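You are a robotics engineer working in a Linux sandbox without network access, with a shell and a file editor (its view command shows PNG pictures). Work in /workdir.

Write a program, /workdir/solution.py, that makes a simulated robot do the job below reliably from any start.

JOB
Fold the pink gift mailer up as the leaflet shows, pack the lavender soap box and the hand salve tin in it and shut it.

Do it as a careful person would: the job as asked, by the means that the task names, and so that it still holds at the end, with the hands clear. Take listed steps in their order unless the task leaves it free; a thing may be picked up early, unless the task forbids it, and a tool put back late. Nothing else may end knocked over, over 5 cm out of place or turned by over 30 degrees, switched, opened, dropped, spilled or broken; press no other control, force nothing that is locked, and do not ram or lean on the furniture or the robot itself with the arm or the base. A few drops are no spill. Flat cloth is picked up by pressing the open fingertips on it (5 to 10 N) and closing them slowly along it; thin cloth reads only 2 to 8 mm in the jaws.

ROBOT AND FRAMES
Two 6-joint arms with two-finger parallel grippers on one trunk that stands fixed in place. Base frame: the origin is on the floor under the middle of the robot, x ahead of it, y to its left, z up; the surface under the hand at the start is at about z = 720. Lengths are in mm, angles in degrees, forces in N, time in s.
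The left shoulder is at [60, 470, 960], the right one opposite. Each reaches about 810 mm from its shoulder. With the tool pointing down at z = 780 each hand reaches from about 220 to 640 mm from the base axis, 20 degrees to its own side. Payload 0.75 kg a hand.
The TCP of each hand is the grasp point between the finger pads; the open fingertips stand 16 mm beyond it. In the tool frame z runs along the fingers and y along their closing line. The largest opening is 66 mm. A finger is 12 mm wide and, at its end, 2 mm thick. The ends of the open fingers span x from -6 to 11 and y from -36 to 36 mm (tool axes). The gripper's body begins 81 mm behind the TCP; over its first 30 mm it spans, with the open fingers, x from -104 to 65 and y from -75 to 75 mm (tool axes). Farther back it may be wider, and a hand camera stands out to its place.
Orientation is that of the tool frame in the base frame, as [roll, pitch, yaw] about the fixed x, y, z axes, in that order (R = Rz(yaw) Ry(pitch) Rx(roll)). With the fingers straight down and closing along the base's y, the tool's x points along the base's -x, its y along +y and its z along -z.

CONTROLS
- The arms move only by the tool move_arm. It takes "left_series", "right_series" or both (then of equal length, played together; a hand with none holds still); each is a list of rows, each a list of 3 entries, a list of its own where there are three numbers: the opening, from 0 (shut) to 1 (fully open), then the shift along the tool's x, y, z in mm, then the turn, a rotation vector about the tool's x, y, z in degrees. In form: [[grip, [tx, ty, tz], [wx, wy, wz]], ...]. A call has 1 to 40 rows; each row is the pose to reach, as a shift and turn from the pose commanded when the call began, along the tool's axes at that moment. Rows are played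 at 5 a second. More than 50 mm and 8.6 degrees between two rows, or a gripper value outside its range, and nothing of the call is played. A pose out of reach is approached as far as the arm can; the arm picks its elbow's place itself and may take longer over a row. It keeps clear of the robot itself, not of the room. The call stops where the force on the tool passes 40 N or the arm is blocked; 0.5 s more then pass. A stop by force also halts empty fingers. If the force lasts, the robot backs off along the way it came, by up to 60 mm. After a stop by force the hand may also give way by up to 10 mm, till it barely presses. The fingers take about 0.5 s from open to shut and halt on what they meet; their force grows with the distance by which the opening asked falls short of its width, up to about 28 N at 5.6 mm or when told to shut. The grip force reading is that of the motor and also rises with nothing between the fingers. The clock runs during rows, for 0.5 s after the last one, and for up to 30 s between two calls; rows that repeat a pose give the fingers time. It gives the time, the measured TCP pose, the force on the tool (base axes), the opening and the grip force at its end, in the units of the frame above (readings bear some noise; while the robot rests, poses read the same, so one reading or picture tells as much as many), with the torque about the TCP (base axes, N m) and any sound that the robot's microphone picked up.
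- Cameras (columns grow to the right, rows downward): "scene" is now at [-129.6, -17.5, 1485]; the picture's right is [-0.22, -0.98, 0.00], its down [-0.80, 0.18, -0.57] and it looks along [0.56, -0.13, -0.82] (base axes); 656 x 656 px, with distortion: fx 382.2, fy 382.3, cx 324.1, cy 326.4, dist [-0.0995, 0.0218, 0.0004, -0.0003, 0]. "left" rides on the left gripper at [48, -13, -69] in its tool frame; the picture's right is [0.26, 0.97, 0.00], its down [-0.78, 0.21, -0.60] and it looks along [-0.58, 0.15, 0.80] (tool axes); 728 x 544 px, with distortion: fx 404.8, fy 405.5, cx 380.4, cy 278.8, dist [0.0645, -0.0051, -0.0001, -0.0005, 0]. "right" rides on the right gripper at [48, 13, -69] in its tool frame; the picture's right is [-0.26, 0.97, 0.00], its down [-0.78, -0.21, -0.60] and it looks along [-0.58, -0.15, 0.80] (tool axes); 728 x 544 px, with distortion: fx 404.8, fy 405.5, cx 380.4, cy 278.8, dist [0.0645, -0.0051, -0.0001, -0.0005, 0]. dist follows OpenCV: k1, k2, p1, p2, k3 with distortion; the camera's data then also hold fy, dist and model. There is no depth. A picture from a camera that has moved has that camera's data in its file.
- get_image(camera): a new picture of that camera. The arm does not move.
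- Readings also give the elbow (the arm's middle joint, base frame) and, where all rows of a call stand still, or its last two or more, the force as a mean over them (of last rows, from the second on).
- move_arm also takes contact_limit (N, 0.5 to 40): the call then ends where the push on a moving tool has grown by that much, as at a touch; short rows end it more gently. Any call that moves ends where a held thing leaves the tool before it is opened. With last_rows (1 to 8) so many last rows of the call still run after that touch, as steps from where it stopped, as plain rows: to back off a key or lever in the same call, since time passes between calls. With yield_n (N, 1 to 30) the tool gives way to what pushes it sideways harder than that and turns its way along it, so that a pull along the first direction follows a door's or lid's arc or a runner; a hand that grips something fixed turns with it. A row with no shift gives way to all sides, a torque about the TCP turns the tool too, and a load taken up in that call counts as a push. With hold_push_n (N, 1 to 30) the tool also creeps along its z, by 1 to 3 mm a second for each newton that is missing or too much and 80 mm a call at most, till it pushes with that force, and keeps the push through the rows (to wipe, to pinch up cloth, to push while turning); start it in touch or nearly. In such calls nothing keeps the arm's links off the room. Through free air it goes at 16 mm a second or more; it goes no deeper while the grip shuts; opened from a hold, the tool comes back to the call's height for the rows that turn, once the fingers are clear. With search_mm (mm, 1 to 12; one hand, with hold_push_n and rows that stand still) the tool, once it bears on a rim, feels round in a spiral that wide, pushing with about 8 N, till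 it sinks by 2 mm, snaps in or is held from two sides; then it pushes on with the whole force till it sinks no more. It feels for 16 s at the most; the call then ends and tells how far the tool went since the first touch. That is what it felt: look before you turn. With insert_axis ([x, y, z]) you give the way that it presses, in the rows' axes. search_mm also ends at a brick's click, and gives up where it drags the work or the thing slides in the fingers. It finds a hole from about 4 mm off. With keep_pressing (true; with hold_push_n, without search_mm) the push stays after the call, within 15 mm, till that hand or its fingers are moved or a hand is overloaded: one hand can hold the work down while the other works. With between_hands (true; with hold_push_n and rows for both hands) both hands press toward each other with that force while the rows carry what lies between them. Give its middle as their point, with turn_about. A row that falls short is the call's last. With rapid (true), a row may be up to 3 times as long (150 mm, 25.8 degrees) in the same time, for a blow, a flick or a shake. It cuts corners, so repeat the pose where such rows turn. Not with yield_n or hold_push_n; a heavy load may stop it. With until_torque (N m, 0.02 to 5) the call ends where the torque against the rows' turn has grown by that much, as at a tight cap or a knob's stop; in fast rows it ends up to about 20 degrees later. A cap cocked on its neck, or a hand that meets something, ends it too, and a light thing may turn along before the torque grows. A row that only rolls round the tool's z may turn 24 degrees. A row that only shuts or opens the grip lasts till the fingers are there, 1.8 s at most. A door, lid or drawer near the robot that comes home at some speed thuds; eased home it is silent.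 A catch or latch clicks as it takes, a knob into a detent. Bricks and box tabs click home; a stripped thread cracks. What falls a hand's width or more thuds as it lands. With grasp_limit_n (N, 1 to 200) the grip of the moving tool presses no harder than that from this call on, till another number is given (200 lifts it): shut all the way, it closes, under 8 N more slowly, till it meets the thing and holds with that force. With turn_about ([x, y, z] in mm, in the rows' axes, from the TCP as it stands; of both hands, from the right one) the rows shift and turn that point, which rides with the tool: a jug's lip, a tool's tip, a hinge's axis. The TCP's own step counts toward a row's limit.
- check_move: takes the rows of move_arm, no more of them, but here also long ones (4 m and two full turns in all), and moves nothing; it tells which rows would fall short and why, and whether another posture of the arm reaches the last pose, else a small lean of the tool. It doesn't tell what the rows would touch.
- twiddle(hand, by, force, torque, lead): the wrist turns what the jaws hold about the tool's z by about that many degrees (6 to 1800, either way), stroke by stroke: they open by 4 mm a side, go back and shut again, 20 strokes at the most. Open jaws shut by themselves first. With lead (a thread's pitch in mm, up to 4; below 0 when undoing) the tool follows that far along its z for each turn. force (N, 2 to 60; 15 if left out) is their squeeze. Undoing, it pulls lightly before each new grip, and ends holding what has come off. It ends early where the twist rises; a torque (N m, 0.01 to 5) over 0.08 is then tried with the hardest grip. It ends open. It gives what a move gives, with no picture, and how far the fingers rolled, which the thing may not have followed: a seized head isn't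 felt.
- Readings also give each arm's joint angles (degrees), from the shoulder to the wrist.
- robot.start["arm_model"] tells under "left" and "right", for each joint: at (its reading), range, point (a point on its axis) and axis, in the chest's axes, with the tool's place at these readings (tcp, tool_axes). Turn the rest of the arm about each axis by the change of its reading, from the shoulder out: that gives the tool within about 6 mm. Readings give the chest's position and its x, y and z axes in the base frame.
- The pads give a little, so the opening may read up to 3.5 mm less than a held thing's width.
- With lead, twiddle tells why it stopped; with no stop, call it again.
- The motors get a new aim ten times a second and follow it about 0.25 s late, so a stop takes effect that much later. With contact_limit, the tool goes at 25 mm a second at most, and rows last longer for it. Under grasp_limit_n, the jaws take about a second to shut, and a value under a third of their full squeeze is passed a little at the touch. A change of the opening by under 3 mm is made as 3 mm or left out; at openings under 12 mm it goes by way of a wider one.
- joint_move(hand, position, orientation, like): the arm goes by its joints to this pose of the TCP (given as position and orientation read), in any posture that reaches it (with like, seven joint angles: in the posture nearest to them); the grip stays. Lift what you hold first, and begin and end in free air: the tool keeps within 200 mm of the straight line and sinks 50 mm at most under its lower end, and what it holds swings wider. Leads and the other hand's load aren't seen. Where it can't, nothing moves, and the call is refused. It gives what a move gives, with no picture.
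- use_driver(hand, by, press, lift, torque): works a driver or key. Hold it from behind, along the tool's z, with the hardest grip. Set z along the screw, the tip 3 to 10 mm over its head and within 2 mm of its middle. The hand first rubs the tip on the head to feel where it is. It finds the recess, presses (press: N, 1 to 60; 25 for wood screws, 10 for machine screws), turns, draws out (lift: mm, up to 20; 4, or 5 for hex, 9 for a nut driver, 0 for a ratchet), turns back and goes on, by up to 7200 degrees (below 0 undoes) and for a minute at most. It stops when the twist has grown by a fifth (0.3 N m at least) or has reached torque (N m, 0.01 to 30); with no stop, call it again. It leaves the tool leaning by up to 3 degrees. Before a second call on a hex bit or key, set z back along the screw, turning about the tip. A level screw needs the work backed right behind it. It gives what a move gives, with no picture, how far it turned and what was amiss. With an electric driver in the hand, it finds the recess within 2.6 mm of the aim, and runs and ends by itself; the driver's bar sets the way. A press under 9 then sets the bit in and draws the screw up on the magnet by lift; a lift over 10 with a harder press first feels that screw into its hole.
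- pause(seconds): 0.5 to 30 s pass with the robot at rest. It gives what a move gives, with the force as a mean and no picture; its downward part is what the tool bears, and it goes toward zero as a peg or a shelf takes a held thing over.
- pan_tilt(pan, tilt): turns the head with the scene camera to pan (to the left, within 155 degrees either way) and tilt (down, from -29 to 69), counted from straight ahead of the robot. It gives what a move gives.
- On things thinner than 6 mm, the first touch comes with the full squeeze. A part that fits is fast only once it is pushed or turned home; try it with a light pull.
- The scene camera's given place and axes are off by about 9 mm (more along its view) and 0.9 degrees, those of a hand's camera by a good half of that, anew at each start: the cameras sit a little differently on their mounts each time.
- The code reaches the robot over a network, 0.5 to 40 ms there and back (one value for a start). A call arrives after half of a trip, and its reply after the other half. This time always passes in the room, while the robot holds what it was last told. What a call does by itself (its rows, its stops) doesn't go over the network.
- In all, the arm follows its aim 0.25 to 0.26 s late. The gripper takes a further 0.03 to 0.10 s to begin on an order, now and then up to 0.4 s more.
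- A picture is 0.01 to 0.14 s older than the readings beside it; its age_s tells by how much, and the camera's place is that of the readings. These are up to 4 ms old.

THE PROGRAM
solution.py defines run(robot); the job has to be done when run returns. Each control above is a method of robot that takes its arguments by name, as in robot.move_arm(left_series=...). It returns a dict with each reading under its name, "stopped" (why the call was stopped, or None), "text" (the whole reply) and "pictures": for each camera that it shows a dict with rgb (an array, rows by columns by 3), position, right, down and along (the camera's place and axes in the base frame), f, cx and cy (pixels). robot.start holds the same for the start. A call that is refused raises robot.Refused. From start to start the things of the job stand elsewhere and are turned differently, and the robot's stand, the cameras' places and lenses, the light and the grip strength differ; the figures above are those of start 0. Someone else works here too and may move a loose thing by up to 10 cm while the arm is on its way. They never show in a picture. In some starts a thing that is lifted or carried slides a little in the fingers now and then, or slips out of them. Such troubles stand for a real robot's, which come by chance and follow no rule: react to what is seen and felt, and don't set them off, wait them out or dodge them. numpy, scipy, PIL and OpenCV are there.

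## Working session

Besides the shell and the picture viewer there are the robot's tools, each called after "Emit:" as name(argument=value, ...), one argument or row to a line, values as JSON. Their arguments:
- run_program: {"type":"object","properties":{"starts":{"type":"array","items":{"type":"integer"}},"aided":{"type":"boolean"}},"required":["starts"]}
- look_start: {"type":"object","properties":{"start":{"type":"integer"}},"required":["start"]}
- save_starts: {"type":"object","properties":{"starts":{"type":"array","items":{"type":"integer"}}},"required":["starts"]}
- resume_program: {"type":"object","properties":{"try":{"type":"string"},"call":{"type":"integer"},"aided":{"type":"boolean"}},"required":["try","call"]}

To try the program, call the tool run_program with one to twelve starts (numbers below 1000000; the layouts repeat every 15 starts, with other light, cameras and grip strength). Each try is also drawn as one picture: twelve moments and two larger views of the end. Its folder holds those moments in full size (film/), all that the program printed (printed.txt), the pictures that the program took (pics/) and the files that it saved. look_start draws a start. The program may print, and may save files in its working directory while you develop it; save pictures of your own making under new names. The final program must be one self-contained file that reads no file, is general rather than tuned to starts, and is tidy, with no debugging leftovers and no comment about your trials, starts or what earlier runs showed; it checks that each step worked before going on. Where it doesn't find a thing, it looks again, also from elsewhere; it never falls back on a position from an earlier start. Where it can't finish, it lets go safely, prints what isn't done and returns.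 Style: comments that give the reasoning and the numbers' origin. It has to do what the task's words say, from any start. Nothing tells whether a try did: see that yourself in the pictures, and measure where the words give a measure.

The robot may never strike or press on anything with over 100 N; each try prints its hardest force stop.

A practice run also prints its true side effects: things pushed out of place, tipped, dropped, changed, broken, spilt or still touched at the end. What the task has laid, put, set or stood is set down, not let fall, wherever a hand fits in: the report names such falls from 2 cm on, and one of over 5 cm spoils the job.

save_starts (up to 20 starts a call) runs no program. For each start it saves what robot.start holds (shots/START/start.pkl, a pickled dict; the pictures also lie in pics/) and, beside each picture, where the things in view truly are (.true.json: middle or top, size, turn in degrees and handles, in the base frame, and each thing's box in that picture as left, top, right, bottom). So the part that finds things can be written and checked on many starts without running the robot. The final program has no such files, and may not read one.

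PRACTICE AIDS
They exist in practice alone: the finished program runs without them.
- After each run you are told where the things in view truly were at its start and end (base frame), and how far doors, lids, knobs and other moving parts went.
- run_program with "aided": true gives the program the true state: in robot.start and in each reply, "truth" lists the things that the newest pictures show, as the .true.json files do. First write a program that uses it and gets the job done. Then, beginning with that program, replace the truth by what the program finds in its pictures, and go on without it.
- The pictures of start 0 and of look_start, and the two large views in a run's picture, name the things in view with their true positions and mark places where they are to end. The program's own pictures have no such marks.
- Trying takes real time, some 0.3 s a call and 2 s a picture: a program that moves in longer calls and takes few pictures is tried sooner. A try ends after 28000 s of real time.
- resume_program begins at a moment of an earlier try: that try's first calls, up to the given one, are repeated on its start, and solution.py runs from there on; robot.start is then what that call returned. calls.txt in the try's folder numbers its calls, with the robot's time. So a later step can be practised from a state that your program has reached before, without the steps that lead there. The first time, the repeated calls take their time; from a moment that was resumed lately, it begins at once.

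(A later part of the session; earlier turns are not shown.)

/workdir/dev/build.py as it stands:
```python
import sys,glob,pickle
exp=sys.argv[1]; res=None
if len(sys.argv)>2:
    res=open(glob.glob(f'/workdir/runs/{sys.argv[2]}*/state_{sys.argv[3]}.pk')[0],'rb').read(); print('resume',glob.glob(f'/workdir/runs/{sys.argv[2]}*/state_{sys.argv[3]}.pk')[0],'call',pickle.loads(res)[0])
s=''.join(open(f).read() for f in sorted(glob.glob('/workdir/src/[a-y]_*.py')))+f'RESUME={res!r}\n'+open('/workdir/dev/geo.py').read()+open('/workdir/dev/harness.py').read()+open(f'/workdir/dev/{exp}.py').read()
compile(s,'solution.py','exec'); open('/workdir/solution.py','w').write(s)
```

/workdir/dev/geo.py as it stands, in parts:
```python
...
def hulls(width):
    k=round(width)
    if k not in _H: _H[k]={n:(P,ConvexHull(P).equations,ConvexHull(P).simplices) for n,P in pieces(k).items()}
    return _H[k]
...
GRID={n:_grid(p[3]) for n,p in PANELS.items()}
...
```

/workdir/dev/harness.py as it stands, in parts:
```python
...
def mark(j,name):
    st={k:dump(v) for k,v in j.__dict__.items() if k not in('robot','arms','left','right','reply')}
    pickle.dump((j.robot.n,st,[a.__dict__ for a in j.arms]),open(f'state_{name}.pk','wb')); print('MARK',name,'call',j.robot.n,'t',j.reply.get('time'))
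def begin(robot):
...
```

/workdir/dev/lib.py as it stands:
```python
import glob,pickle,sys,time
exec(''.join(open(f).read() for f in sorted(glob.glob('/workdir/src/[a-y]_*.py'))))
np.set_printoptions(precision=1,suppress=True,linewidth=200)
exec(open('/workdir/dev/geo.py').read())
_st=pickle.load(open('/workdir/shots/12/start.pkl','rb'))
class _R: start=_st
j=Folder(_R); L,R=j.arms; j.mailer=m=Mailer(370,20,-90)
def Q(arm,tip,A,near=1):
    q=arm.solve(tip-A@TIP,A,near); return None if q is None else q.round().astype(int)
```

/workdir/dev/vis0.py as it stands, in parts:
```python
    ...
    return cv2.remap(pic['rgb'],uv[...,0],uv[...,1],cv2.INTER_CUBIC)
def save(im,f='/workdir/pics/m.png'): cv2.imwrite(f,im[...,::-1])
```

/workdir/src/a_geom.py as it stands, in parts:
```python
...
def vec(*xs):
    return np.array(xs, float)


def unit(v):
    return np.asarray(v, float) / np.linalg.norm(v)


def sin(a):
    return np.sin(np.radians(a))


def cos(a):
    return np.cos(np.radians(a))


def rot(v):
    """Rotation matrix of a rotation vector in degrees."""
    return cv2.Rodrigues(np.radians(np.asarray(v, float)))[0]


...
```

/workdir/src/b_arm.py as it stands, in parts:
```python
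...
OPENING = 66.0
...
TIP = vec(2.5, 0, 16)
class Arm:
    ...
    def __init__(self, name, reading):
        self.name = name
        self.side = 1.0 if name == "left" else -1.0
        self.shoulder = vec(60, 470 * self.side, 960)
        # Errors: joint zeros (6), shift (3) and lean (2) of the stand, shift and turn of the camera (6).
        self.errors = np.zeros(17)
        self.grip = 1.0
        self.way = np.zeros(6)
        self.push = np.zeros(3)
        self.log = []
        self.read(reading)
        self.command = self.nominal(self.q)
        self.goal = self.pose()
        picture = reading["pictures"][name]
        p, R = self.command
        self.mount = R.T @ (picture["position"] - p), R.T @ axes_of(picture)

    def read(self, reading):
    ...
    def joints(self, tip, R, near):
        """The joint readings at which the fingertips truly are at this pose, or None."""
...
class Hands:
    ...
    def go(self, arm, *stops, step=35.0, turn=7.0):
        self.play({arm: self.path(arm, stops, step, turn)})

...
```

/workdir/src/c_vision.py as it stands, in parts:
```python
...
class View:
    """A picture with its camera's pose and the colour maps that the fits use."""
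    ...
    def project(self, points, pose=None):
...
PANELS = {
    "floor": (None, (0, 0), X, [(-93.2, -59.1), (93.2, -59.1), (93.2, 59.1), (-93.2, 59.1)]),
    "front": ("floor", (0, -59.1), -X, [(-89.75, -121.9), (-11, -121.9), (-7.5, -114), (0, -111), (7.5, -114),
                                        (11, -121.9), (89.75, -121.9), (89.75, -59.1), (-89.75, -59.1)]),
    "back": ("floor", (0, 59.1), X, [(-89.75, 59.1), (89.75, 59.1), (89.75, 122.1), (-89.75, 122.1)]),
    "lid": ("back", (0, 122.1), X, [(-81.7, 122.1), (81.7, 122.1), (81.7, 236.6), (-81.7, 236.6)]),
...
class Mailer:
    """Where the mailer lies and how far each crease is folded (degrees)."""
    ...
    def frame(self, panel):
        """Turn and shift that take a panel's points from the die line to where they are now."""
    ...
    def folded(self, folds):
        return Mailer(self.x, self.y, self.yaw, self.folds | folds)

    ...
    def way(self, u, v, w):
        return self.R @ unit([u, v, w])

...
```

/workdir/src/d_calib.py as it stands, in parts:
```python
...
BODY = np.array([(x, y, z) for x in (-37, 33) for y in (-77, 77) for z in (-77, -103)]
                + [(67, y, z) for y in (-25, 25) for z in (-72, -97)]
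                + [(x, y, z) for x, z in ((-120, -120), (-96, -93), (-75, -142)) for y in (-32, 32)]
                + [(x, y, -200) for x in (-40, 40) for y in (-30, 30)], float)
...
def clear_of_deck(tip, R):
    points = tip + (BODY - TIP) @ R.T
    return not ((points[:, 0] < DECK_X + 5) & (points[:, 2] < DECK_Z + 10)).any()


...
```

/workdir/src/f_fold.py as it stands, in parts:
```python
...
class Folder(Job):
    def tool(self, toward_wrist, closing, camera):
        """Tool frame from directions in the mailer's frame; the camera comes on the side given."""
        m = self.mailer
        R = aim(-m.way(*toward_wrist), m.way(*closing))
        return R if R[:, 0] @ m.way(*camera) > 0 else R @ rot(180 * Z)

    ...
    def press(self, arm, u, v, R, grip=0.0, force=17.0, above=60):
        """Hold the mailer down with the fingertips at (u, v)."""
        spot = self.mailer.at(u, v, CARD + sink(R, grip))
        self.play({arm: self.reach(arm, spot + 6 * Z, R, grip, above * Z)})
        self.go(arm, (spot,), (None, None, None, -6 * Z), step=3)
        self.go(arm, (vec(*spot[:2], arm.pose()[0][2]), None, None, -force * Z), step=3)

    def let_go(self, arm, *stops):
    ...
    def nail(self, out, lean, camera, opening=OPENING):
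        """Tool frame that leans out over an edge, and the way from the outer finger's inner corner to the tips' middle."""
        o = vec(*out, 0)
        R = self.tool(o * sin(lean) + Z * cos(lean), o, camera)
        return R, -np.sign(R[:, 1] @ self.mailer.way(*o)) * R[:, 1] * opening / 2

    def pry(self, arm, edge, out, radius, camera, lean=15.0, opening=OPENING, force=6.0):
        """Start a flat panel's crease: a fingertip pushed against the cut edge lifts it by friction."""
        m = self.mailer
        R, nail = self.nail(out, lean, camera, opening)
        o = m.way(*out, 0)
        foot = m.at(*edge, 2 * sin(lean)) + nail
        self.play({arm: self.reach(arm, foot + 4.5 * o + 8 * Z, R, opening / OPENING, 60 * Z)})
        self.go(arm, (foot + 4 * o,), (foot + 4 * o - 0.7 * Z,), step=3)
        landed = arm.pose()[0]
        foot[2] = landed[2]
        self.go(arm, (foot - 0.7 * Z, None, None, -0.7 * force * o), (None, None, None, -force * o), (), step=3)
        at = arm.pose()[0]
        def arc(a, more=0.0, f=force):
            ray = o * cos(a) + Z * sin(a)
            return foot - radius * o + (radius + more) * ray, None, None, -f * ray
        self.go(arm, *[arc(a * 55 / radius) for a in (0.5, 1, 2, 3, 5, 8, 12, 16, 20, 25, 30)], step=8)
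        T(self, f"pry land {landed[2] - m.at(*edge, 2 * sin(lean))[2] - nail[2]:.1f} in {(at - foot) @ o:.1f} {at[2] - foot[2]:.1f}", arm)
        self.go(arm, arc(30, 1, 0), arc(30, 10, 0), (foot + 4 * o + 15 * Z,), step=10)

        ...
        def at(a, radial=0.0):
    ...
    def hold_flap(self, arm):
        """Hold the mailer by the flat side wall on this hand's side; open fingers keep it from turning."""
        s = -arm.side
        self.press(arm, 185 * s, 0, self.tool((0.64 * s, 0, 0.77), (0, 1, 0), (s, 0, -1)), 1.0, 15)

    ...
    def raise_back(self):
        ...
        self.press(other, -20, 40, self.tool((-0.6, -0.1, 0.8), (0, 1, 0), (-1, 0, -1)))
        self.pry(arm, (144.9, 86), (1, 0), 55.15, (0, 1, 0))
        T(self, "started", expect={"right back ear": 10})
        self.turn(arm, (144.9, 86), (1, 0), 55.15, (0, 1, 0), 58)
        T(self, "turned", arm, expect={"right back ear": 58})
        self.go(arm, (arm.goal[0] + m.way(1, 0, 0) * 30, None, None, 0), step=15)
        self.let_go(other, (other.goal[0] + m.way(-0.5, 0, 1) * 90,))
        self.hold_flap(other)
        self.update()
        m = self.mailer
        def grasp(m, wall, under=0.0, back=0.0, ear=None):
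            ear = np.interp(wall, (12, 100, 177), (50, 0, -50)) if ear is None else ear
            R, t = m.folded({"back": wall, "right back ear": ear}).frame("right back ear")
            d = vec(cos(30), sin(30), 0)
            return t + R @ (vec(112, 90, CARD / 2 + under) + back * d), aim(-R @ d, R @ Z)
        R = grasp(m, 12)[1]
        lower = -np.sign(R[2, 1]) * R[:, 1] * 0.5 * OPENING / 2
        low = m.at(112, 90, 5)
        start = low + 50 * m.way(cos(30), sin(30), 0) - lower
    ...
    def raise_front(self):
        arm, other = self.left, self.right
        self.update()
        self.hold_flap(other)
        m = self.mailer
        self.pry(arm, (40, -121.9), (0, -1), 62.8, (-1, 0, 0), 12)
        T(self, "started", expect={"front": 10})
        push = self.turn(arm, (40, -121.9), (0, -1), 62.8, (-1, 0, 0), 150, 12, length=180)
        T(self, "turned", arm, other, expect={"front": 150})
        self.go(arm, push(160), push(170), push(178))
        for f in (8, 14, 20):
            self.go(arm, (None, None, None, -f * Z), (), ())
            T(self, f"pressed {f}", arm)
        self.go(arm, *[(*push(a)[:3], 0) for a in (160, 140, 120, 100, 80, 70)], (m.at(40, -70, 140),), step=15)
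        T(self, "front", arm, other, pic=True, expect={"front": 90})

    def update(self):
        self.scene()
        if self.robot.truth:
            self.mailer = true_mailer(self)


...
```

Emit:
resume_program(
  try="runs/021_start5",
  call=38,
  aided=true,
)

```text
start 5: the program ran to its end; ended at 162 s after 49 calls; force stops 0; side effects: gift mailer right inner is still touched; picture: runs/028_start5/film.png
truly, at the start (base frame, mm): pink gift mailer middle [302.0, -43.0, 721.0], turned -125.0 degrees; lavender soap box middle [311.0, -372.0, 733.0], turned -88.0 degrees; pink gift mailer inside top [306.0, -45.0, 723.0], turned -125.0 degrees; hand salve tin middle [404.0, -375.0, 732.0], turned -92.0 degrees; pink gift mailer left outer wall middle [374.0, 59.0, 721.0], turned to -0.0 degrees (shut 90.0, open 0.0); pink gift mailer back wall middle [376.0, -95.0, 721.0], turned to -0.0 degrees (shut 90.0, open 0.0); pink gift mailer left back ear middle [442.0, 1.0, 721.0], turned to 0.0 degrees (shut 90.0, open 0.0); pink gift mailer left wall top middle [394.0, 88.0, 721.0], turned to 0.0 degrees (shut 90.0, open 0.0); pink gift mailer front wall middle [229.0, 9.0, 721.0], turned to 0.0 degrees (shut 90.0, open 0.0); pink gift mailer left front ear middle [296.0, 103.0, 721.0], turned to -0.0 degrees (shut 90.0, open 0.0); pink gift mailer left inner wall middle [414.0, 116.0, 721.0], turned to 0.0 degrees (shut 90.0, open 0.0); pink gift mailer left lid wing middle [510.0, -61.0, 721.0], turned to 0.0 degrees (shut 90.0, open 0.0); pink gift mailer lid middle [449.0, -146.0, 721.0], turned to -0.0 degrees (shut 90.0, open 0.0); pink gift mailer right outer wall middle [230.0, -145.0, 721.0], turned to -0.0 degrees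 (shut 90.0, open 0.0); pink gift mailer right back ear middle [308.0, -189.0, 721.0], turned to 0.0 degrees (shut 90.0, open 0.0); outer shower door middle [168.0, -645.0, 944.0], slid to 0.0 (shut 0.0, open 580.0)
truly, at the end (base frame, mm): pink gift mailer middle [419.0, 2.0, 722.0], turned -98.0 degrees; lavender soap box middle [311.0, -372.0, 733.0], turned -88.0 degrees; pink gift mailer inside top [423.0, 1.0, 723.0], turned -98.0 degrees; hand salve tin middle [404.0, -375.0, 732.0], turned -92.0 degrees; pink gift mailer right inner wall middle [391.0, -190.0, 721.0], turned to 0.2 degrees (shut 90.0, open 0.0); pink gift mailer right wall top middle [396.0, -156.0, 721.0], turned to -0.2 degrees (shut 90.0, open 0.0); pink gift mailer right outer wall middle [401.0, -122.0, 722.0], turned to -0.0 degrees (shut 90.0, open 0.0); pink gift mailer right back ear middle [471.0, -123.0, 750.0], turned to 2.7 degrees (shut 90.0, open 0.0); pink gift mailer right front ear middle [314.0, -100.0, 723.0], turned to 1.3 degrees (shut 90.0, open 0.0); pink gift mailer front wall middle [329.0, 15.0, 722.0], turned to 1.0 degrees (shut 90.0, open 0.0); pink gift mailer right lid wing middle [510.0, -118.0, 832.0], turned to 0.0 degrees (shut 90.0, open 0.0); bamboo gift tray middle [356.0, -374.0, 725.0], turned -92.0 degrees; pink gift mailer back wall middle [490.0, -9.0, 750.0], turned to 66.1 degrees (shut 90.0, open 0.0); pink gift mailer lid middle [525.0, -14.0, 832.0], turned to -0.0 degrees (shut 90.0, open 0.0); pink gift mailer left front ear middle [347.0, 130.0, 722.0], turned to 0.8 degrees (shut 90.0, open 0.0); pink gift mailer tuck flap middle [559.0, -19.0, 910.0], turned to -0.0 degrees (shut 90.0, open 0.0)
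truly, parts that move: pink gift mailer left outer wall turns from 90 (shut) to 0 (open) degrees: -0 at the start, -2.1 to 1.6 on the way, 0.6 at the end; pink gift mailer back wall turns from 90 (shut) to 0 (open) degrees: -0 at the start, -0 to 141.8 on the way, 66.1 at the end; pink gift mailer left back ear turns from 90 (shut) to 0 (open) degrees: 0 at the start, -8.6 to 0.5 on the way, -1.1 at the end; pink gift mailer left wall top turns from 90 (shut) to 0 (open) degrees: 0 at the start, -0.2 to 1.1 on the way, 0.1 at the end; pink gift mailer front wall turns from 90 (shut) to 0 (open) degrees: 0 at the start, 0 to 1 on the way, 1 at the end; pink gift mailer left front ear turns from 90 (shut) to 0 (open) degrees: -0 at the start, -0 to 1.4 on the way, 0.8 at the end; pink gift mailer left inner wall turns from 90 (shut) to 0 (open) degrees: 0 at the start, 0 to 1.1 on the way, 0.1 at the end; pink gift mailer left lid wing turns from 90 (shut) to 0 (open) degrees: 0 at the start, 0 to 0 on the way, 0 at the end
[46] pry land -0.1 in -0.7 0.1: rbe=29 | off [0.1 0.6] 0.3 | r miss [-0 1 -0] F [7 0 0] w 66 f+/right back ear:-1
[47] started: rbe=9 | off [0.1 0.6] 0.3
[49] turned: rbe=56 | off [0.1 0.6] 0.3 | r miss [ 0 1 -1] F [ 4 -2 1] w 66 f+/right back ear:-1
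[60] pinched: B=4 rbe=44 lO=2 | off [-0.5 0.7] 0.1 tilt 4 z 730.0 | r miss [-4 5 5] F [-7 5 -2] w 3 f-/right back ear:-3 | l miss [-1 -1 -0] F [ 1 -3 20] w 66 f+/left inner:-1 f-/left inner:-2
[63] carried: B=99 | off [-3.7 85. ] 6.7 | r miss [-0 -2 -0] F [ 2 -4 3] w 2 f+/right back ear:-1 f-/right back ear:-0 | l miss [-2 2 0] F [-0 -6 10] w 66
386.7444845900566 9.260275008355695 -88.75806014885994
[66] rolled 150: B=142 rbe=-31 lbe=-9 | off [ 0.5 -3.3] -0.9 | r miss [-2 -2 1] F [-4 4 -2] w 3 f+/right back ear:-1 f-/right back ear:-0
[68] released: B=77? rbe=3 | off [ 0.5 -3.2] -0.9 | r miss [-0 1 1] F [-1 1 -3] w 33
MARK back call 71 t 125.3
[79] pry land 0.3 in -25.1 0.8: B=66 rbe=3 | off [ 8.7 34.5] -9.1 | l miss [-14 31 -2] F [-0 -0 -2] w 66
[80] started: B=66 rbe=3 | off [ 8.7 34.5] -9.1
[82] turned: B=66 rbe=3 | off [ 8.7 34.5] -9.1 | l miss [-8 11 -4] F [1 1 2] w 32 | r miss [2 5 0] F [ 1 -1 18] w 66 f+/right inner:0 d405/OTHER d405:19
[84] pressed 8: B=66 rbe=3 | off [ 8.7 34.5] -9.1 | l miss [-5 4 -0] F [-5 -2 11] w 31 f-/floor:1
[85] pressed 14: B=66 rbe=3 | off [ 8.7 34.5] -9.1 | l miss [-5 4 -0] F [-4 -1 15] w 31 f-/floor:1
[86] pressed 20: B=66 rbe=3 | off [ 8.7 34.5] -9.1 | l miss [-6 4 -1] F [-3 1 22] w 30 f-/floor:1
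[87] front: B=66 rbe=3 | off [ 8.5 34.5] -9.1 | l miss [-1 1 1] F [ 0 -0 -2] w 58 | r miss [2 5 0] F [ 2 -2 18] w 66 f+/right inner:-0
MARK front call 87 t 162.5
```

```bash
cd /workdir && head -c 900 $(ls -d runs/* | tail -1)/printed.txt
```

```text
[46] pry land -0.1 in -0.7 0.1: rbe=29 | off [0.1 0.6] 0.3 | r miss [-0 1 -0] F [7 0 0] w 66 f+/right back ear:-1
[47] started: rbe=9 | off [0.1 0.6] 0.3
[49] turned: rbe=56 | off [0.1 0.6] 0.3 | r miss [ 0 1 -1] F [ 4 -2 1] w 66 f+/right back ear:-1
[60] pinched: B=4 rbe=44 lO=2 | off [-0.5 0.7] 0.1 tilt 4 z 730.0 | r miss [-4 5 5] F [-7 5 -2] w 3 f-/right back ear:-3 | l miss [-1 -1 -0] F [ 1 -3 20] w 66 f+/left inner:-1 f-/left inner:-2
[63] carried: B=99 | off [-3.7 85. ] 6.7 | r miss [-0 -2 -0] F [ 2 -4 3] w 2 f+/right back ear:-1 f-/right back ear:-0 | l miss [-2 2 0] F [-0 -6 10] w 66
386.7444845900566 9.260275008355695 -88.75806014885994
[66] rolled 150: B=142 rbe=-31 lbe=-9 | off [ 0.5 -3.3] -0.9 | r miss [-2 -2 1] F [-4 4 -2] w 3 f+/right back ear:-1 f-/right back ear:-0
[68] released: B=77? rbe=3 | off [ 0.5 -3.2] -0.9 | r miss [-0 1 1] F [-1 1 -3] w 33
MARK back call 71 t 125
```

```bash
cd /workdir && cat >> dev/lib.py <<'E'
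def cloud(tip,A,w):
    out=[]
    for k,(V,E,_) in hulls(w).items():
        W=V@A.T+tip
        out.append(np.concatenate([W+(np.roll(W,i,0)-W)*t for i in range(1,len(W)//2+1) for t in(0,.2,.4,.6,.8)]))
    return np.concatenate(out)
def card(M,names=None):
    return np.concatenate([GRID[n][::3]@M.frame(n)[0].T+M.frame(n)[1] for n in names or GRID])
def gap(P,tip,A,w):
    Q=(P-tip)@A
    return min((Q@E[:,:3].T+E[:,3]).max(1).min() for V,E,_ in hulls(w).values())
def pose(lean,az,roll):
    """az: azimuth of the wrist in the mailer's frame (0=+u, 90=+v); roll 0: camera on the lower side"""
    o=j.mailer.way(cos(az),sin(az),0); z=-(o*sin(lean)+Z*cos(lean)); x=o*cos(lean)-Z*sin(lean)
    return np.column_stack([x,np.cross(z,x),z])@rot(roll*Z)
def search_hold(arm,spots,cards,hands,leans=(20,30,40,50),azs=range(-90,91,15),top=8):
    res=[]
    for u,v in spots:
        tip=j.mailer.at(u,v,4)
        for lean in leans:
            for az in azs:
                for roll in range(-180,180,15):
                    A=pose(lean,az if arm is R else 180-az,roll); q=arm.joints(tip,A,1)
                    if q is None or abs(q[4])<15 or abs(q[5])>165 or q[2]<35 or not clear_of_deck(tip,A) or (tip+(BODY-TIP)@A.T)[:,2].min()<735: continue
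                    c=gap(cards,tip,A,0)
                    if c<4: continue
                    h=gap(hands,tip,A,0)
                    res.append((round(min(c*1.5,h)),round(c),round(h),u,v,lean,az,roll,q.round().astype(int).tolist()))
    for r in sorted(res)[::-1][:top]: print(r)
E
cat > /tmp/a.py <<'E'
exec(open('/workdir/dev/lib.py').read())
j.mailer=m=Mailer(390,15,-90)
cards=np.concatenate([card(m.folded({'back':b}),['back','lid','tuck','right back ear','right wing','left wing','left back ear']) for b in (70,88)]+[card(m.folded({'front':a}),['front','right front ear','left front ear']) for a in range(60,180,12)])
for u0,cam in ((-40,1),(-60,1),(-60,-1)):
    H=[]
    for a,lean,gp in ((0,12,66),(50,12,66),(90,12,40),(130,20,32),(178,25,32)):
        A,n=j.nail((0,-1),lean,(cam,0,0),gp); tip=m.at(u0,-59-(63 if a<60 else 48)*cos(a),2+48*sin(a))+n; H.append(cloud(tip,A,gp)[::2])
        print(Q(L,tip,A),end='')
    print('\n',u0,cam); search_hold(R,[(-20,25),(10,25),(40,25)],cards,np.concatenate(H),leans=(30,40,50),azs=range(-60,1,15),top=5)
E
time python3 /tmp/a.py
```

```text
[ 65  41  93 -16  42 166][ 62  37  91 -15  47 162][ 59  39  86 -14  50 158][ 59  40  87 -25  45 166][ 60  46  87 -35  40 175]
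 -40 1
[ 64  38  98 -17  39 166][ 61  35  96 -15  45 161][ 58  36  91 -14  47 157][ 58  38  92 -26  42 166][ 58  43  92 -37  37 176]
 -60 1
[ 64  39  97 -17  40 -14][ 61  36  94 -15  45 -19][ 58  37  90 -14  48 -23][ 59  39  91 -25  43 -14][ 59  44  91 -36  38  -4]
 -60 -1
real	0m9.464s
user	0m7.692s
sys	0m1.726s
```

```bash
cd /workdir && cat > /tmp/a.py <<'E'
exec(open('/workdir/dev/lib.py').read())
j.mailer=m=Mailer(390,15,-90)
for top in (40,100):
  cards=np.concatenate([card(m.folded({'back':b}),['back','lid','tuck','right back ear','right wing','left wing','left back ear']) for b in (70,85)]+[card(m.folded({'front':a}),['front','right front ear','left front ear']) for a in range(40,top+1,12)])
  for u0,cam in ((-40,1),(-60,-1)):
    H=[]
    for a,lean,gp in ((0,12,66),(30,12,66),(90,12,40))[:2+(top>50)]:
        A,n=j.nail((0,-1),lean,(cam,0,0),gp); tip=m.at(u0,-59-(63 if a<60 else 48)*cos(a),2+48*sin(a))+n; H.append(cloud(tip,A,gp)[::2])
    print(top,u0,cam); search_hold(R,[(u,v) for u in(-40,0,40) for v in (-10,10,30)],cards,np.concatenate(H),leans=(20,30,40,50),azs=range(-60,16,15),top=5)
E
time python3 /tmp/a.py
```

```text
40 -40 1
(19, 13, 21, 40, -10, 40, -15, -135, [48, 44, 102, 98, 17, 105])
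(19, 13, 21, 40, -10, 40, -15, -150, [48, 44, 102, 98, 17, 90])
(18, 12, 25, 40, -10, 30, -15, 165, [49, 44, 95, 44, 18, 100])
(17, 15, 17, 40, -10, 40, -15, -120, [48, 44, 102, 98, 17, 120])
(17, 14, 17, 40, -10, 40, -15, -105, [48, 43, 102, 97, 17, 136])
40 -60 -1
(19, 13, 19, 40, -10, 40, -15, -135, [48, 44, 102, 98, 17, 105])
(18, 13, 18, 40, -10, 40, -15, -150, [48, 44, 102, 98, 17, 90])
(18, 12, 21, 40, -10, 30, -15, 165, [49, 44, 95, 44, 18, 100])
(17, 15, 17, 40, -10, 40, -15, -120, [48, 44, 102, 98, 17, 120])
(16, 12, 16, 40, -10, 30, -15, -15, [50, 44, 95, 42, 19, -78])
100 -40 1
(9, 6, 13, 40, 10, 20, -45, 135, [54, 46, 85, -6, 29, 148])
(8, 8, 8, 40, 10, 20, -30, -120, [52, 46, 84, 6, 29, -133])
(7, 5, 25, 40, 10, 40, -15, -105, [46, 45, 98, 89, 18, 143])
(6, 6, 6, 40, 10, 20, -30, -135, [52, 46, 85, 6, 29, -148])
(5, 5, 5, 40, 10, 20, -45, -150, [54, 46, 85, -6, 29, -136])
100 -60 -1
(8, 5, 16, 40, -10, 20, 0, -105, [49, 47, 84, 22, 36, -162])
(7, 5, 27, 40, 10, 40, -15, -105, [46, 45, 98, 89, 18, 143])
(5, 6, 5, 40, 10, 20, -30, -135, [52, 46, 85, 6, 29, -148])
(5, 6, 5, 40, 10, 20, -30, -150, [52, 46, 85, 6, 29, -163])
(-1, 8, -1, 40, 10, 20, -30, -120, [52, 46, 84, 6, 29, -133])
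real	0m32.652s
user	0m32.575s
sys	0m0.074s
```

```bash
cd /workdir && cat > /tmp/a.py <<'E'
exec(open('/workdir/dev/lib.py').read())
j.mailer=m=Mailer(390,15,-90)
cards=np.concatenate([card(m.folded({'back':b}),['back','lid','tuck','right back ear','right wing']) for b in (70,85)]+[card(m.folded({'front':a}),['front','right front ear']) for a in range(70,171,20)])
for u0,cam in ((25,-1),(55,-1),(-25,-1),(55,1)):
    H=[]
    for a,lean,gp in ((0,12,66),(45,12,66),(90,12,40),(130,12,32),(170,15,32)):
        A,n=j.nail((0,-1),lean,(cam,0,0),gp); tip=m.at(u0,-59-(63 if a<60 else 48)*cos(a),2+48*sin(a))+n; H.append(cloud(tip,A,gp)[::2]); print(Q(L,tip,A),end='')
    print(u0,cam); search_hold(R,[(u,v) for u in(80,115) for v in (15,30)],cards,np.concatenate(H),leans=(40,50,60),azs=range(-30,16,15),top=4)
E
time python3 /tmp/a.py
```

```text
[ 68  51  73 -14  53 -14][ 66  48  70 -13  58 -17][ 63  50  64 -12  61 -21][ 61  54  59 -12  62 -24][ 60  58  58 -15  58 -23]25 -1
(13, 9, 14, 115, 30, 40, 0, -180, [33, 44, 100, 73, 34, 60])
(12, 9, 12, 115, 15, 40, 0, -165, [34, 43, 104, 77, 33, 72])
(11, 7, 14, 115, 15, 40, 15, -165, [32, 47, 95, 61, 45, 74])
(10, 7, 12, 115, 15, 40, 0, 165, [34, 43, 103, 77, 33, 42])
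[ 69  56  61 -13  59 -14][ 67  54  58 -12  64 -18][ 64  56  52 -12  67 -22][ 62  61  45 -11  69 -24][ 62  65  43 -14  66 -23]55 -1
(7, 7, 7, 115, 15, 40, 15, -165, [32, 47, 95, 61, 45, 74])
(5, 15, 5, 115, 30, 40, -15, 165, [36, 42, 107, 94, 24, 39])
(5, 5, 5, 115, 30, 40, -15, 150, [36, 42, 107, 94, 24, 24])
(4, 7, 4, 115, 15, 40, 0, 165, [34, 43, 103, 77, 33, 42])
[ 66  43  88 -16  45 -14][ 64  40  86 -14  50 -18][ 60  41  81 -13  53 -22][ 58  45  76 -13  53 -25][ 57  49  75 -17  49 -22]-25 -1
(24, 16, 30, 115, 30, 40, -15, 75, [36, 42, 106, 93, 24, -50])
(24, 16, 29, 115, 30, 40, -15, -105, [36, 41, 107, 94, 24, 129])
(22, 15, 42, 115, 30, 40, -15, 165, [36, 42, 107, 94, 24, 39])
(21, 14, 33, 115, 30, 40, -15, -180, [36, 42, 107, 94, 24, 53])
[ 69  55  63 -13  58 166][ 67  53  61 -12  62 163][ 64  55  54 -12  66 158][ 62  60  47 -11  68 156][ 61  63  46 -15  64 157]55 1
(10, 7, 10, 115, 15, 40, 15, -165, [32, 47, 95, 61, 45, 74])
(10, 7, 10, 115, 15, 40, 0, -150, [34, 43, 104, 77, 33, 86])
(9, 9, 9, 115, 30, 40, 0, 0, [33, 44, 100, 73, 34, -119])
(8, 10, 8, 115, 15, 40, 0, -180, [34, 43, 103, 77, 33, 57])
real	0m4.819s
user	0m4.728s
sys	0m0.120s
```

```bash
cd /workdir && cat > /tmp/a.py <<'E'
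exec(open('/workdir/dev/lib.py').read())
j.mailer=m=Mailer(390,15,-90)
cards=np.concatenate([card(m.folded({'back':b}),['back','lid','tuck','right back ear','right wing']) for b in (70,85)]+[card(m.folded({'front':a}),['front','right front ear']) for a in range(70,171,20)])
for u0,cam in ((-25,-1),(-45,-1),(-25,1)):
    H=[]
    for a,lean,gp in ((0,12,66),(45,12,66),(90,12,40),(130,12,32),(170,15,32)):
        A,n=j.nail((0,-1),lean,(cam,0,0),gp); tip=m.at(u0,-59-(63 if a<60 else 48)*cos(a),2+48*sin(a))+n; H.append(cloud(tip,A,gp)[::2])
    for u in (60,82):
        print(u0,cam); search_hold(R,[(u,v) for v in (15,25)],cards,np.concatenate(H),leans=(35,45,55),azs=range(-20,16,10),top=3)
E
time python3 /tmp/a.py
```

```text
-25 -1
-25 -1
(9, 6, 16, 82, 25, 45, 0, -90, [35, 47, 98, 83, 36, 144])
-45 -1
-45 -1
(9, 6, 28, 82, 25, 45, 0, -90, [35, 47, 98, 83, 36, 144])
-25 1
-25 1
(9, 6, 41, 82, 25, 45, 0, -90, [35, 47, 98, 83, 36, 144])
real	0m4.465s
user	0m4.466s
sys	0m0.106s
```

```bash
cd /workdir && cat > /tmp/a.py <<'E'
exec(open('/workdir/dev/lib.py').read())
ims=[]
for s in range(15):
    st=pickle.load(open(f'/workdir/shots/{s}/start.pkl','rb')); v=View(st['pictures']['scene'])
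    xs=np.arange(800,130,-2.5); ys=np.arange(350,-520,-2.5); P=np.stack(np.broadcast_arrays(xs[:,None],ys[None],720.),-1)
    px=v.project(P).astype(np.float32); im=cv2.remap(v.rgb,px[...,0],px[...,1],1)[...,::-1].copy()
    for M,c in ((Mailer(325,20,-55),(255,0,0)),(Mailer(390,15,-90),(0,200,0))):
        for n,p in PANELS.items():
            if c[0]==0 and any(k in n for k in('lid','wing','tuck','back')): continue
            cv2.polylines(im,[np.int32([((350-M.at(*q)[1])/2.5,(800-M.at(*q)[0])/2.5) for q in p[3]])],True,c,1)
    cv2.putText(im,str(s),(3,15),0,.6,(0,255,255),2); ims.append(im)
cv2.imwrite('/workdir/pics/m.png',np.vstack([np.hstack(ims[i:i+4]+[ims[0]*0]*(i==12)) for i in range(0,15,4)]))
E
python3 /tmp/a.py
```

```text
(no output)
```

View /workdir/pics/m.png

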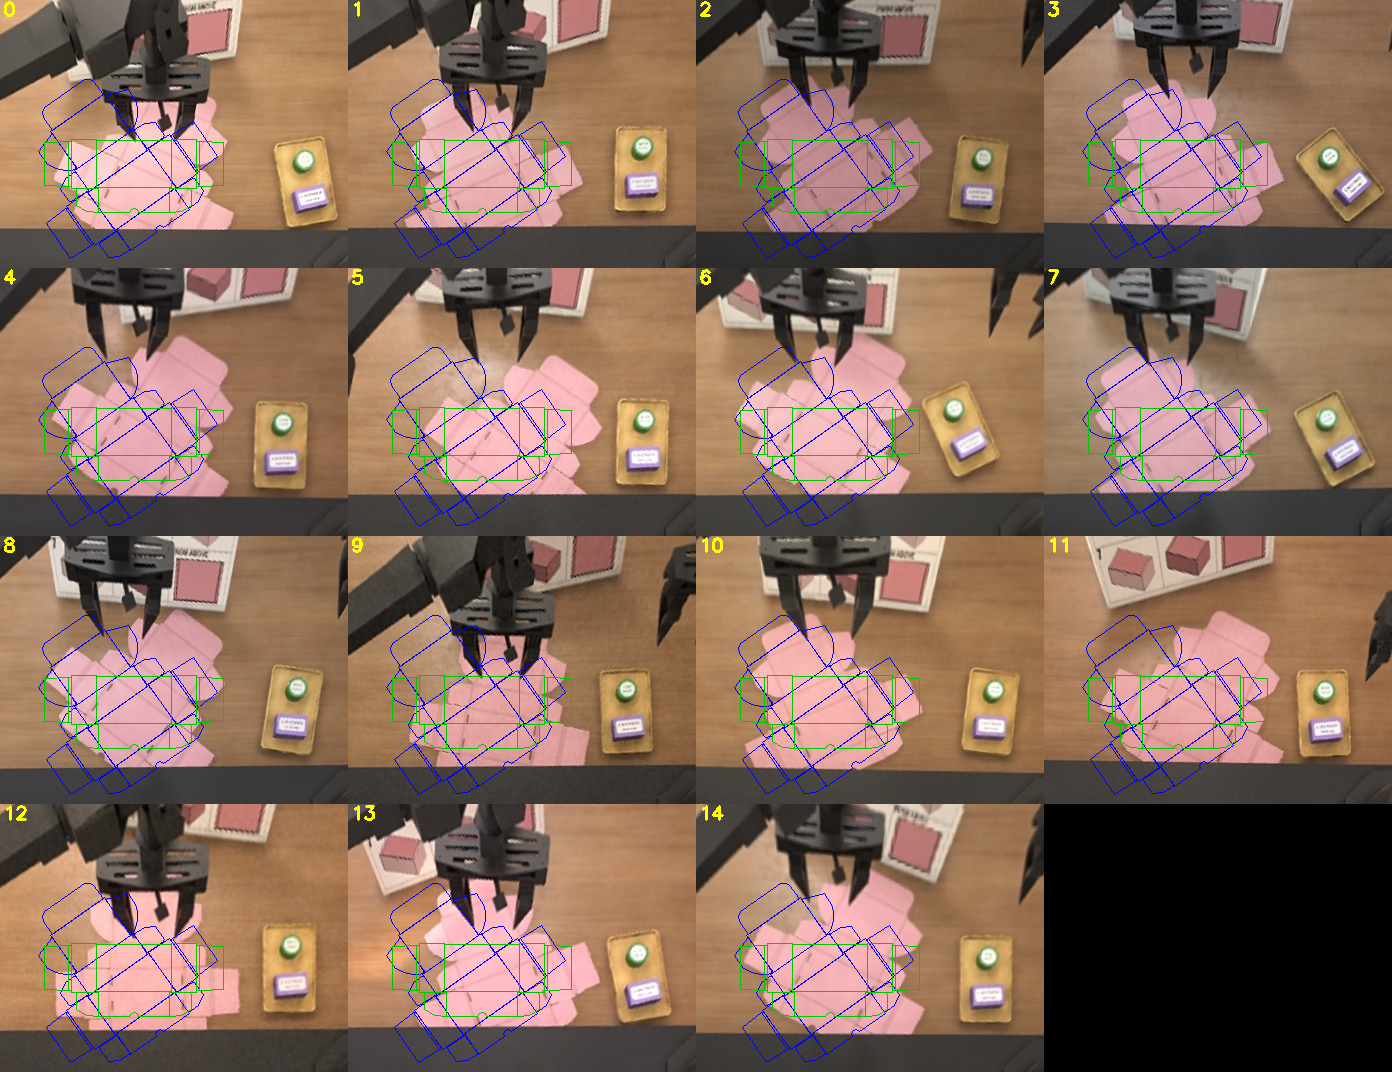

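```bash
cd /workdir && cat > /tmp/a.py <<'E'
exec(open('/workdir/dev/lib.py').read())
j.mailer=m=Mailer(385,15,-90)
cards=np.concatenate([card(m.folded({'back':b}),['back','lid','tuck','right back ear','right wing']) for b in (45,55)]+[card(m.folded({'front':a}),['front','right front ear']) for a in range(70,171,20)])
for u0,cam in ((-25,-1),(25,-1),(-25,1),(25,1),(50,1)):
    H=[]
    for a,lean,gp in ((0,12,66),(45,12,66),(90,12,40),(130,20,32),(170,25,32)):
        A,n=j.nail((0,-1),lean,(cam,0,0),gp); tip=m.at(u0,-59-(63 if a<60 else 48)*cos(a),2+48*sin(a))+n; H.append(cloud(tip,A,gp)[::2])
    for u in (40,80):
        print(u0,cam); search_hold(R,[(u,v) for v in (35,48)],cards,np.concatenate(H),leans=(25,35,45),azs=range(0,61,15),top=2)
E
time python3 /tmp/a.py
```

```text
-25 -1
(7, 5, 11, 40, 35, 35, 0, 135, [41, 50, 84, 53, 33, 44])
(7, 5, 8, 40, 35, 25, 0, -165, [44, 50, 79, 30, 37, 127])
-25 -1
(18, 12, 25, 80, 35, 35, 0, 120, [38, 46, 92, 58, 32, 20])
(18, 12, 21, 80, 35, 35, 0, -135, [38, 46, 93, 59, 32, 124])
25 -1
(-6, 5, -6, 40, 35, 35, 0, 135, [41, 50, 84, 53, 33, 44])
(-11, 7, -11, 40, 35, 25, 0, -90, [45, 50, 79, 30, 37, -157])
25 -1
(12, 8, 15, 80, 48, 45, 0, 30, [34, 49, 93, 77, 37, -91])
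(11, 11, 11, 80, 35, 45, 0, -90, [35, 47, 97, 82, 36, 145])
-25 1
(9, 6, 9, 40, 35, 35, 0, -120, [42, 49, 85, 54, 32, 149])
(7, 7, 7, 40, 35, 25, 0, -90, [45, 50, 79, 30, 37, -157])
-25 1
(18, 12, 32, 80, 35, 35, 0, 120, [38, 46, 92, 58, 32, 20])
(18, 12, 32, 80, 35, 35, 0, -105, [38, 46, 93, 59, 32, 154])
25 1
(-6, 5, -6, 40, 35, 35, 0, 135, [41, 50, 84, 53, 33, 44])
(-10, 5, -10, 40, 35, 35, 0, -105, [42, 49, 85, 53, 32, 164])
25 1
(14, 11, 14, 80, 35, 45, 0, -90, [35, 47, 97, 82, 36, 145])
(14, 10, 14, 80, 35, 45, 0, 30, [35, 48, 96, 80, 36, -93])
50 1
(-11, 5, -11, 40, 35, 35, 0, 135, [41, 50, 84, 53, 33, 44])
(-11, 5, -11, 40, 35, 35, 0, -105, [42, 49, 85, 53, 32, 164])
50 1
(8, 11, 8, 80, 35, 45, 0, -90, [35, 47, 97, 82, 36, 145])
(7, 5, 7, 80, 35, 35, 0, 165, [38, 46, 92, 59, 32, 64])
real	0m13.201s
user	0m13.159s
sys	0m0.106s
```

```bash
cd /workdir && python3 - <<'E'
s=open('src/f_fold.py').read()
s=s.replace('''        self.go(arm, (vec(*spot[:2], arm.pose()[0][2]), None, None, -force * Z), step=3)
''','''        tip, A = arm.pose()
        if grip:
            # Both fingertips are to bear alike, so a slant of the line between them is taken out.
            R = rot(np.degrees(A[2, 1]) * unit(np.cross(Z, A[:, 1]))) @ R
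        self.go(arm, (vec(*spot[:2], tip[2]), R, None, -force * Z), step=3)
        print(f"   press {arm.name} h {tip[2] - spot[2]:.1f} slant {66 * A[2, 1]:.1f} -> {66 * arm.pose()[1][2, 1]:.1f} F {arm.force}")
''')
s=s.replace('185 * s, 0, self.tool((0.64 * s, 0, 0.77), (0, 1, 0), (s, 0, -1)), 1.0, 15)','180 * s, 0, self.tool((0.68 * s, 0, 0.73), (0, 1, 0), (s, 0, -1)), 1.0, 20)')
s=s.replace('opening=OPENING, force=6.0):','opening=OPENING, force=5.5, aside=0.0):')
s=s.replace('''(foot - 0.7 * Z, None, None, -0.7 * force * o), (None, None, None, -force * o), (), step=3)''','''(foot - 0.7 * Z, None, None, -0.7 * force * o), (None, None, None, -force * o), (None, None, None, side - force * o), step=3)''')
s=s.replace('''        foot[2] = landed[2]
''','''        foot[2] = landed[2]
        side = force * aside * m.way(1, 0, 0)
''').replace('return foot - radius * o + (radius + more) * ray, None, None, -f * ray','return foot - radius * o + (radius + more) * ray, None, None, f * (side / force - ray)')
s=s.replace('62.8, (-1, 0, 0), 12)','62.8, (-1, 0, 0), 12, aside=0.3)')
open('src/f_fold.py','w').write(s)
E
cat > dev/e9.py <<'E'
def run(robot):
    j=begin(robot); 
    j.raise_front(); mark(j,'front')
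E
python3 dev/build.py e9 028 back; python3 dev/dry.py | grep -E 'DRY|OTHER|ok|FAIL'
```

```text
resume /workdir/runs/028_start5/state_back.pk call 71
[82] turned: | l q [ 66 57 57 -31 58 -11] f-/front:0 | r q [ 26 39 115 81 38 -141] f+/right inner:0 f-/right inner:0 d405/OTHER d405:17
dry ok, time 37
```

Emit:
resume_program(
  try="runs/028_start5",
  call=71,
  aided=true,
)

```text
start 5: the program ran to its end; ended at 163 s after 16 calls; force stops 0; side effects: gift mailer right inner is still touched; picture: runs/029_start5/film.png
truly, at the start (base frame, mm): pink gift mailer middle [302.0, -43.0, 721.0], turned -125.0 degrees; lavender soap box middle [311.0, -372.0, 733.0], turned -88.0 degrees; pink gift mailer inside top [306.0, -45.0, 723.0], turned -125.0 degrees; hand salve tin middle [404.0, -375.0, 732.0], turned -92.0 degrees; pink gift mailer left outer wall middle [374.0, 59.0, 721.0], turned to -0.0 degrees (shut 90.0, open 0.0); pink gift mailer back wall middle [376.0, -95.0, 721.0], turned to -0.0 degrees (shut 90.0, open 0.0); pink gift mailer left back ear middle [442.0, 1.0, 721.0], turned to 0.0 degrees (shut 90.0, open 0.0); pink gift mailer left wall top middle [394.0, 88.0, 721.0], turned to 0.0 degrees (shut 90.0, open 0.0); pink gift mailer front wall middle [229.0, 9.0, 721.0], turned to 0.0 degrees (shut 90.0, open 0.0); pink gift mailer left front ear middle [296.0, 103.0, 721.0], turned to -0.0 degrees (shut 90.0, open 0.0); pink gift mailer left inner wall middle [414.0, 116.0, 721.0], turned to 0.0 degrees (shut 90.0, open 0.0); pink gift mailer left lid wing middle [510.0, -61.0, 721.0], turned to 0.0 degrees (shut 90.0, open 0.0); pink gift mailer lid middle [449.0, -146.0, 721.0], turned to -0.0 degrees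 (shut 90.0, open 0.0); pink gift mailer right outer wall middle [230.0, -145.0, 721.0], turned to -0.0 degrees (shut 90.0, open 0.0); pink gift mailer right back ear middle [308.0, -189.0, 721.0], turned to 0.0 degrees (shut 90.0, open 0.0); outer shower door middle [168.0, -645.0, 944.0], slid to 0.0 (shut 0.0, open 580.0)
truly, at the end (base frame, mm): pink gift mailer middle [398.0, 8.0, 722.0], turned -92.0 degrees; lavender soap box middle [311.0, -372.0, 733.0], turned -88.0 degrees; pink gift mailer inside top [402.0, 7.0, 723.0], turned -92.0 degrees; hand salve tin middle [404.0, -375.0, 732.0], turned -92.0 degrees; pink gift mailer right inner wall middle [390.0, -186.0, 721.0], turned to 0.2 degrees (shut 90.0, open 0.0); pink gift mailer right wall top middle [391.0, -152.0, 721.0], turned to -0.2 degrees (shut 90.0, open 0.0); pink gift mailer right outer wall middle [393.0, -117.0, 722.0], turned to -0.0 degrees (shut 90.0, open 0.0); pink gift mailer right back ear middle [462.0, -111.0, 750.0], turned to 2.7 degrees (shut 90.0, open 0.0); pink gift mailer right front ear middle [304.0, -105.0, 722.0], turned to 1.3 degrees (shut 90.0, open 0.0); pink gift mailer front wall middle [308.0, 11.0, 722.0], turned to 0.0 degrees (shut 90.0, open 0.0); pink gift mailer right lid wing middle [499.0, -102.0, 833.0], turned to 0.0 degrees (shut 90.0, open 0.0); bamboo gift tray middle [356.0, -374.0, 725.0], turned -92.0 degrees; pink gift mailer lid middle [503.0, 3.0, 833.0], turned to -0.0 degrees (shut 90.0, open 0.0); pink gift mailer back wall middle [469.0, 5.0, 751.0], turned to 67.5 degrees (shut 90.0, open 0.0); pink gift mailer left front ear middle [314.0, 127.0, 722.0], turned to 0.6 degrees (shut 90.0, open 0.0); pink gift mailer tuck flap middle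 [536.0, 2.0, 912.0], turned to -0.0 degrees (shut 90.0, open 0.0)
truly, parts that move: pink gift mailer left outer wall turns from 90 (shut) to 0 (open) degrees: -0 at the start, -2.1 to 1.6 on the way, 0.2 at the end; pink gift mailer back wall turns from 90 (shut) to 0 (open) degrees: -0 at the start, -0 to 141.8 on the way, 67.5 at the end; pink gift mailer left back ear turns from 90 (shut) to 0 (open) degrees: 0 at the start, -8.6 to 0.5 on the way, -1.1 at the end; pink gift mailer left wall top turns from 90 (shut) to 0 (open) degrees: 0 at the start, -0.2 to 1.1 on the way, 0.2 at the end; pink gift mailer front wall turns from 90 (shut) to 0 (open) degrees: 0 at the start, 0 to 4.6 on the way, 0 at the end; pink gift mailer left front ear turns from 90 (shut) to 0 (open) degrees: -0 at the start, -0 to 1.4 on the way, 0.6 at the end; pink gift mailer left inner wall turns from 90 (shut) to 0 (open) degrees: 0 at the start, 0 to 1.1 on the way, 0.1 at the end; pink gift mailer left lid wing turns from 90 (shut) to 0 (open) degrees: 0 at the start, 0 to 0 on the way, 0 at the end
   press right h 0.5 slant -0.2 -> -0.1 F [-3.5 -0.8 24.2]
[79] pry land 0.5 in -5.2 0.1: F=5 B=69 rbe=3 rT=4 rI=5 | off [ 4.5 13.1] -3.0 tilt 8 z 746.0 | l miss [-1 6 -5] F [ 2 -4 -4] w 66
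[80] started: B=68 rbe=3 | off [ 2.5 13.5] -3.0
[82] turned: B=68 rbe=3 | off [ 2.5 13.9] -3.2 | l miss [-9 11 -5] F [-0 1 1] w 32 | r miss [ 2 4 -0] F [ 0 -2 23] w 66 f+/right inner:0 f-/right inner:-0
[84] pressed 8: B=68 rbe=3 | off [ 2.5 13.9] -3.2 | l miss [-6 5 -1] F [-7 -1 12] w 31 f-/floor:0
[85] pressed 14: B=68 rbe=3 | off [ 2.5 13.9] -3.2 | l miss [-6 5 -1] F [-4 -1 17] w 31 f-/floor:0
[86] pressed 20: B=68 rbe=3 | off [ 2.7 13.9] -3.2 | l miss [-6 5 -1] F [-6 -0 23] w 30 f-/floor:1
[87] front: B=68 rbe=3 | off [ 2.6 13.9] -3.2 | l miss [-0 1 1] F [ 0 -0 -2] w 58 | r miss [ 2 4 -0] F [ 1 -2 23] w 66 f+/right inner:0 f-/right inner:-0
MARK front call 87 t 162.8
```

```bash
cd /workdir && python3 - <<'E'
s=open('src/f_fold.py').read()
s=s.replace('''        self.update()
        self.hold_flap(other)
''','''        self.update()
        self.press(other, 80, 24, self.tool((0.7, 0, 0.7), (1, 0, 0), (0, 1, 0)), force=20)
''').replace('(40, -121.9)','(-28, -121.9)').replace('m.at(40, -70, 140)','m.at(-28, -70, 140)')
open('src/f_fold.py','w').write(s)
E
python3 dev/build.py e9 028 back; python3 dev/dry.py | cut -c1-250
```

```text
resume /workdir/runs/028_start5/state_back.pk call 71
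   press right h 0.0 slant -46.7 -> -46.7 F [0. 0. 0.]
[79] pry land -0.7 in 0.0 -0.7: | l q [ 67 42 86 -18 49 -15]
[80] started:
[82] turned: | l q [ 63 46 81 -35 46 -7] f-/front:0 | r q [ 36 47 98 80 35 143] f+/floor:0 f+/right back ear:-2 f-/right back ear:-3 f-/right wing:-4 rail/right wing:-13
[84] pressed 8: | l q [ 63 49 80 -36 45 -6] d405/OTHER rail:17
[85] pressed 14: | l q [ 63 49 80 -36 45 -6] d405/OTHER rail:17
[86] pressed 20: | l q [ 63 49 80 -36 45 -6] d405/OTHER rail:17
[87] front: | l q [ 65 32 80 -16 64 -20] | r q [ 36 47 98 80 35 143] f+/floor:0 f+/right back ear:-2 f-/right back ear:-3 f-/right wing:-4 rail/right wing:-13
MARK front call 87 t 39.50000000000001
dry ok, time 40
```

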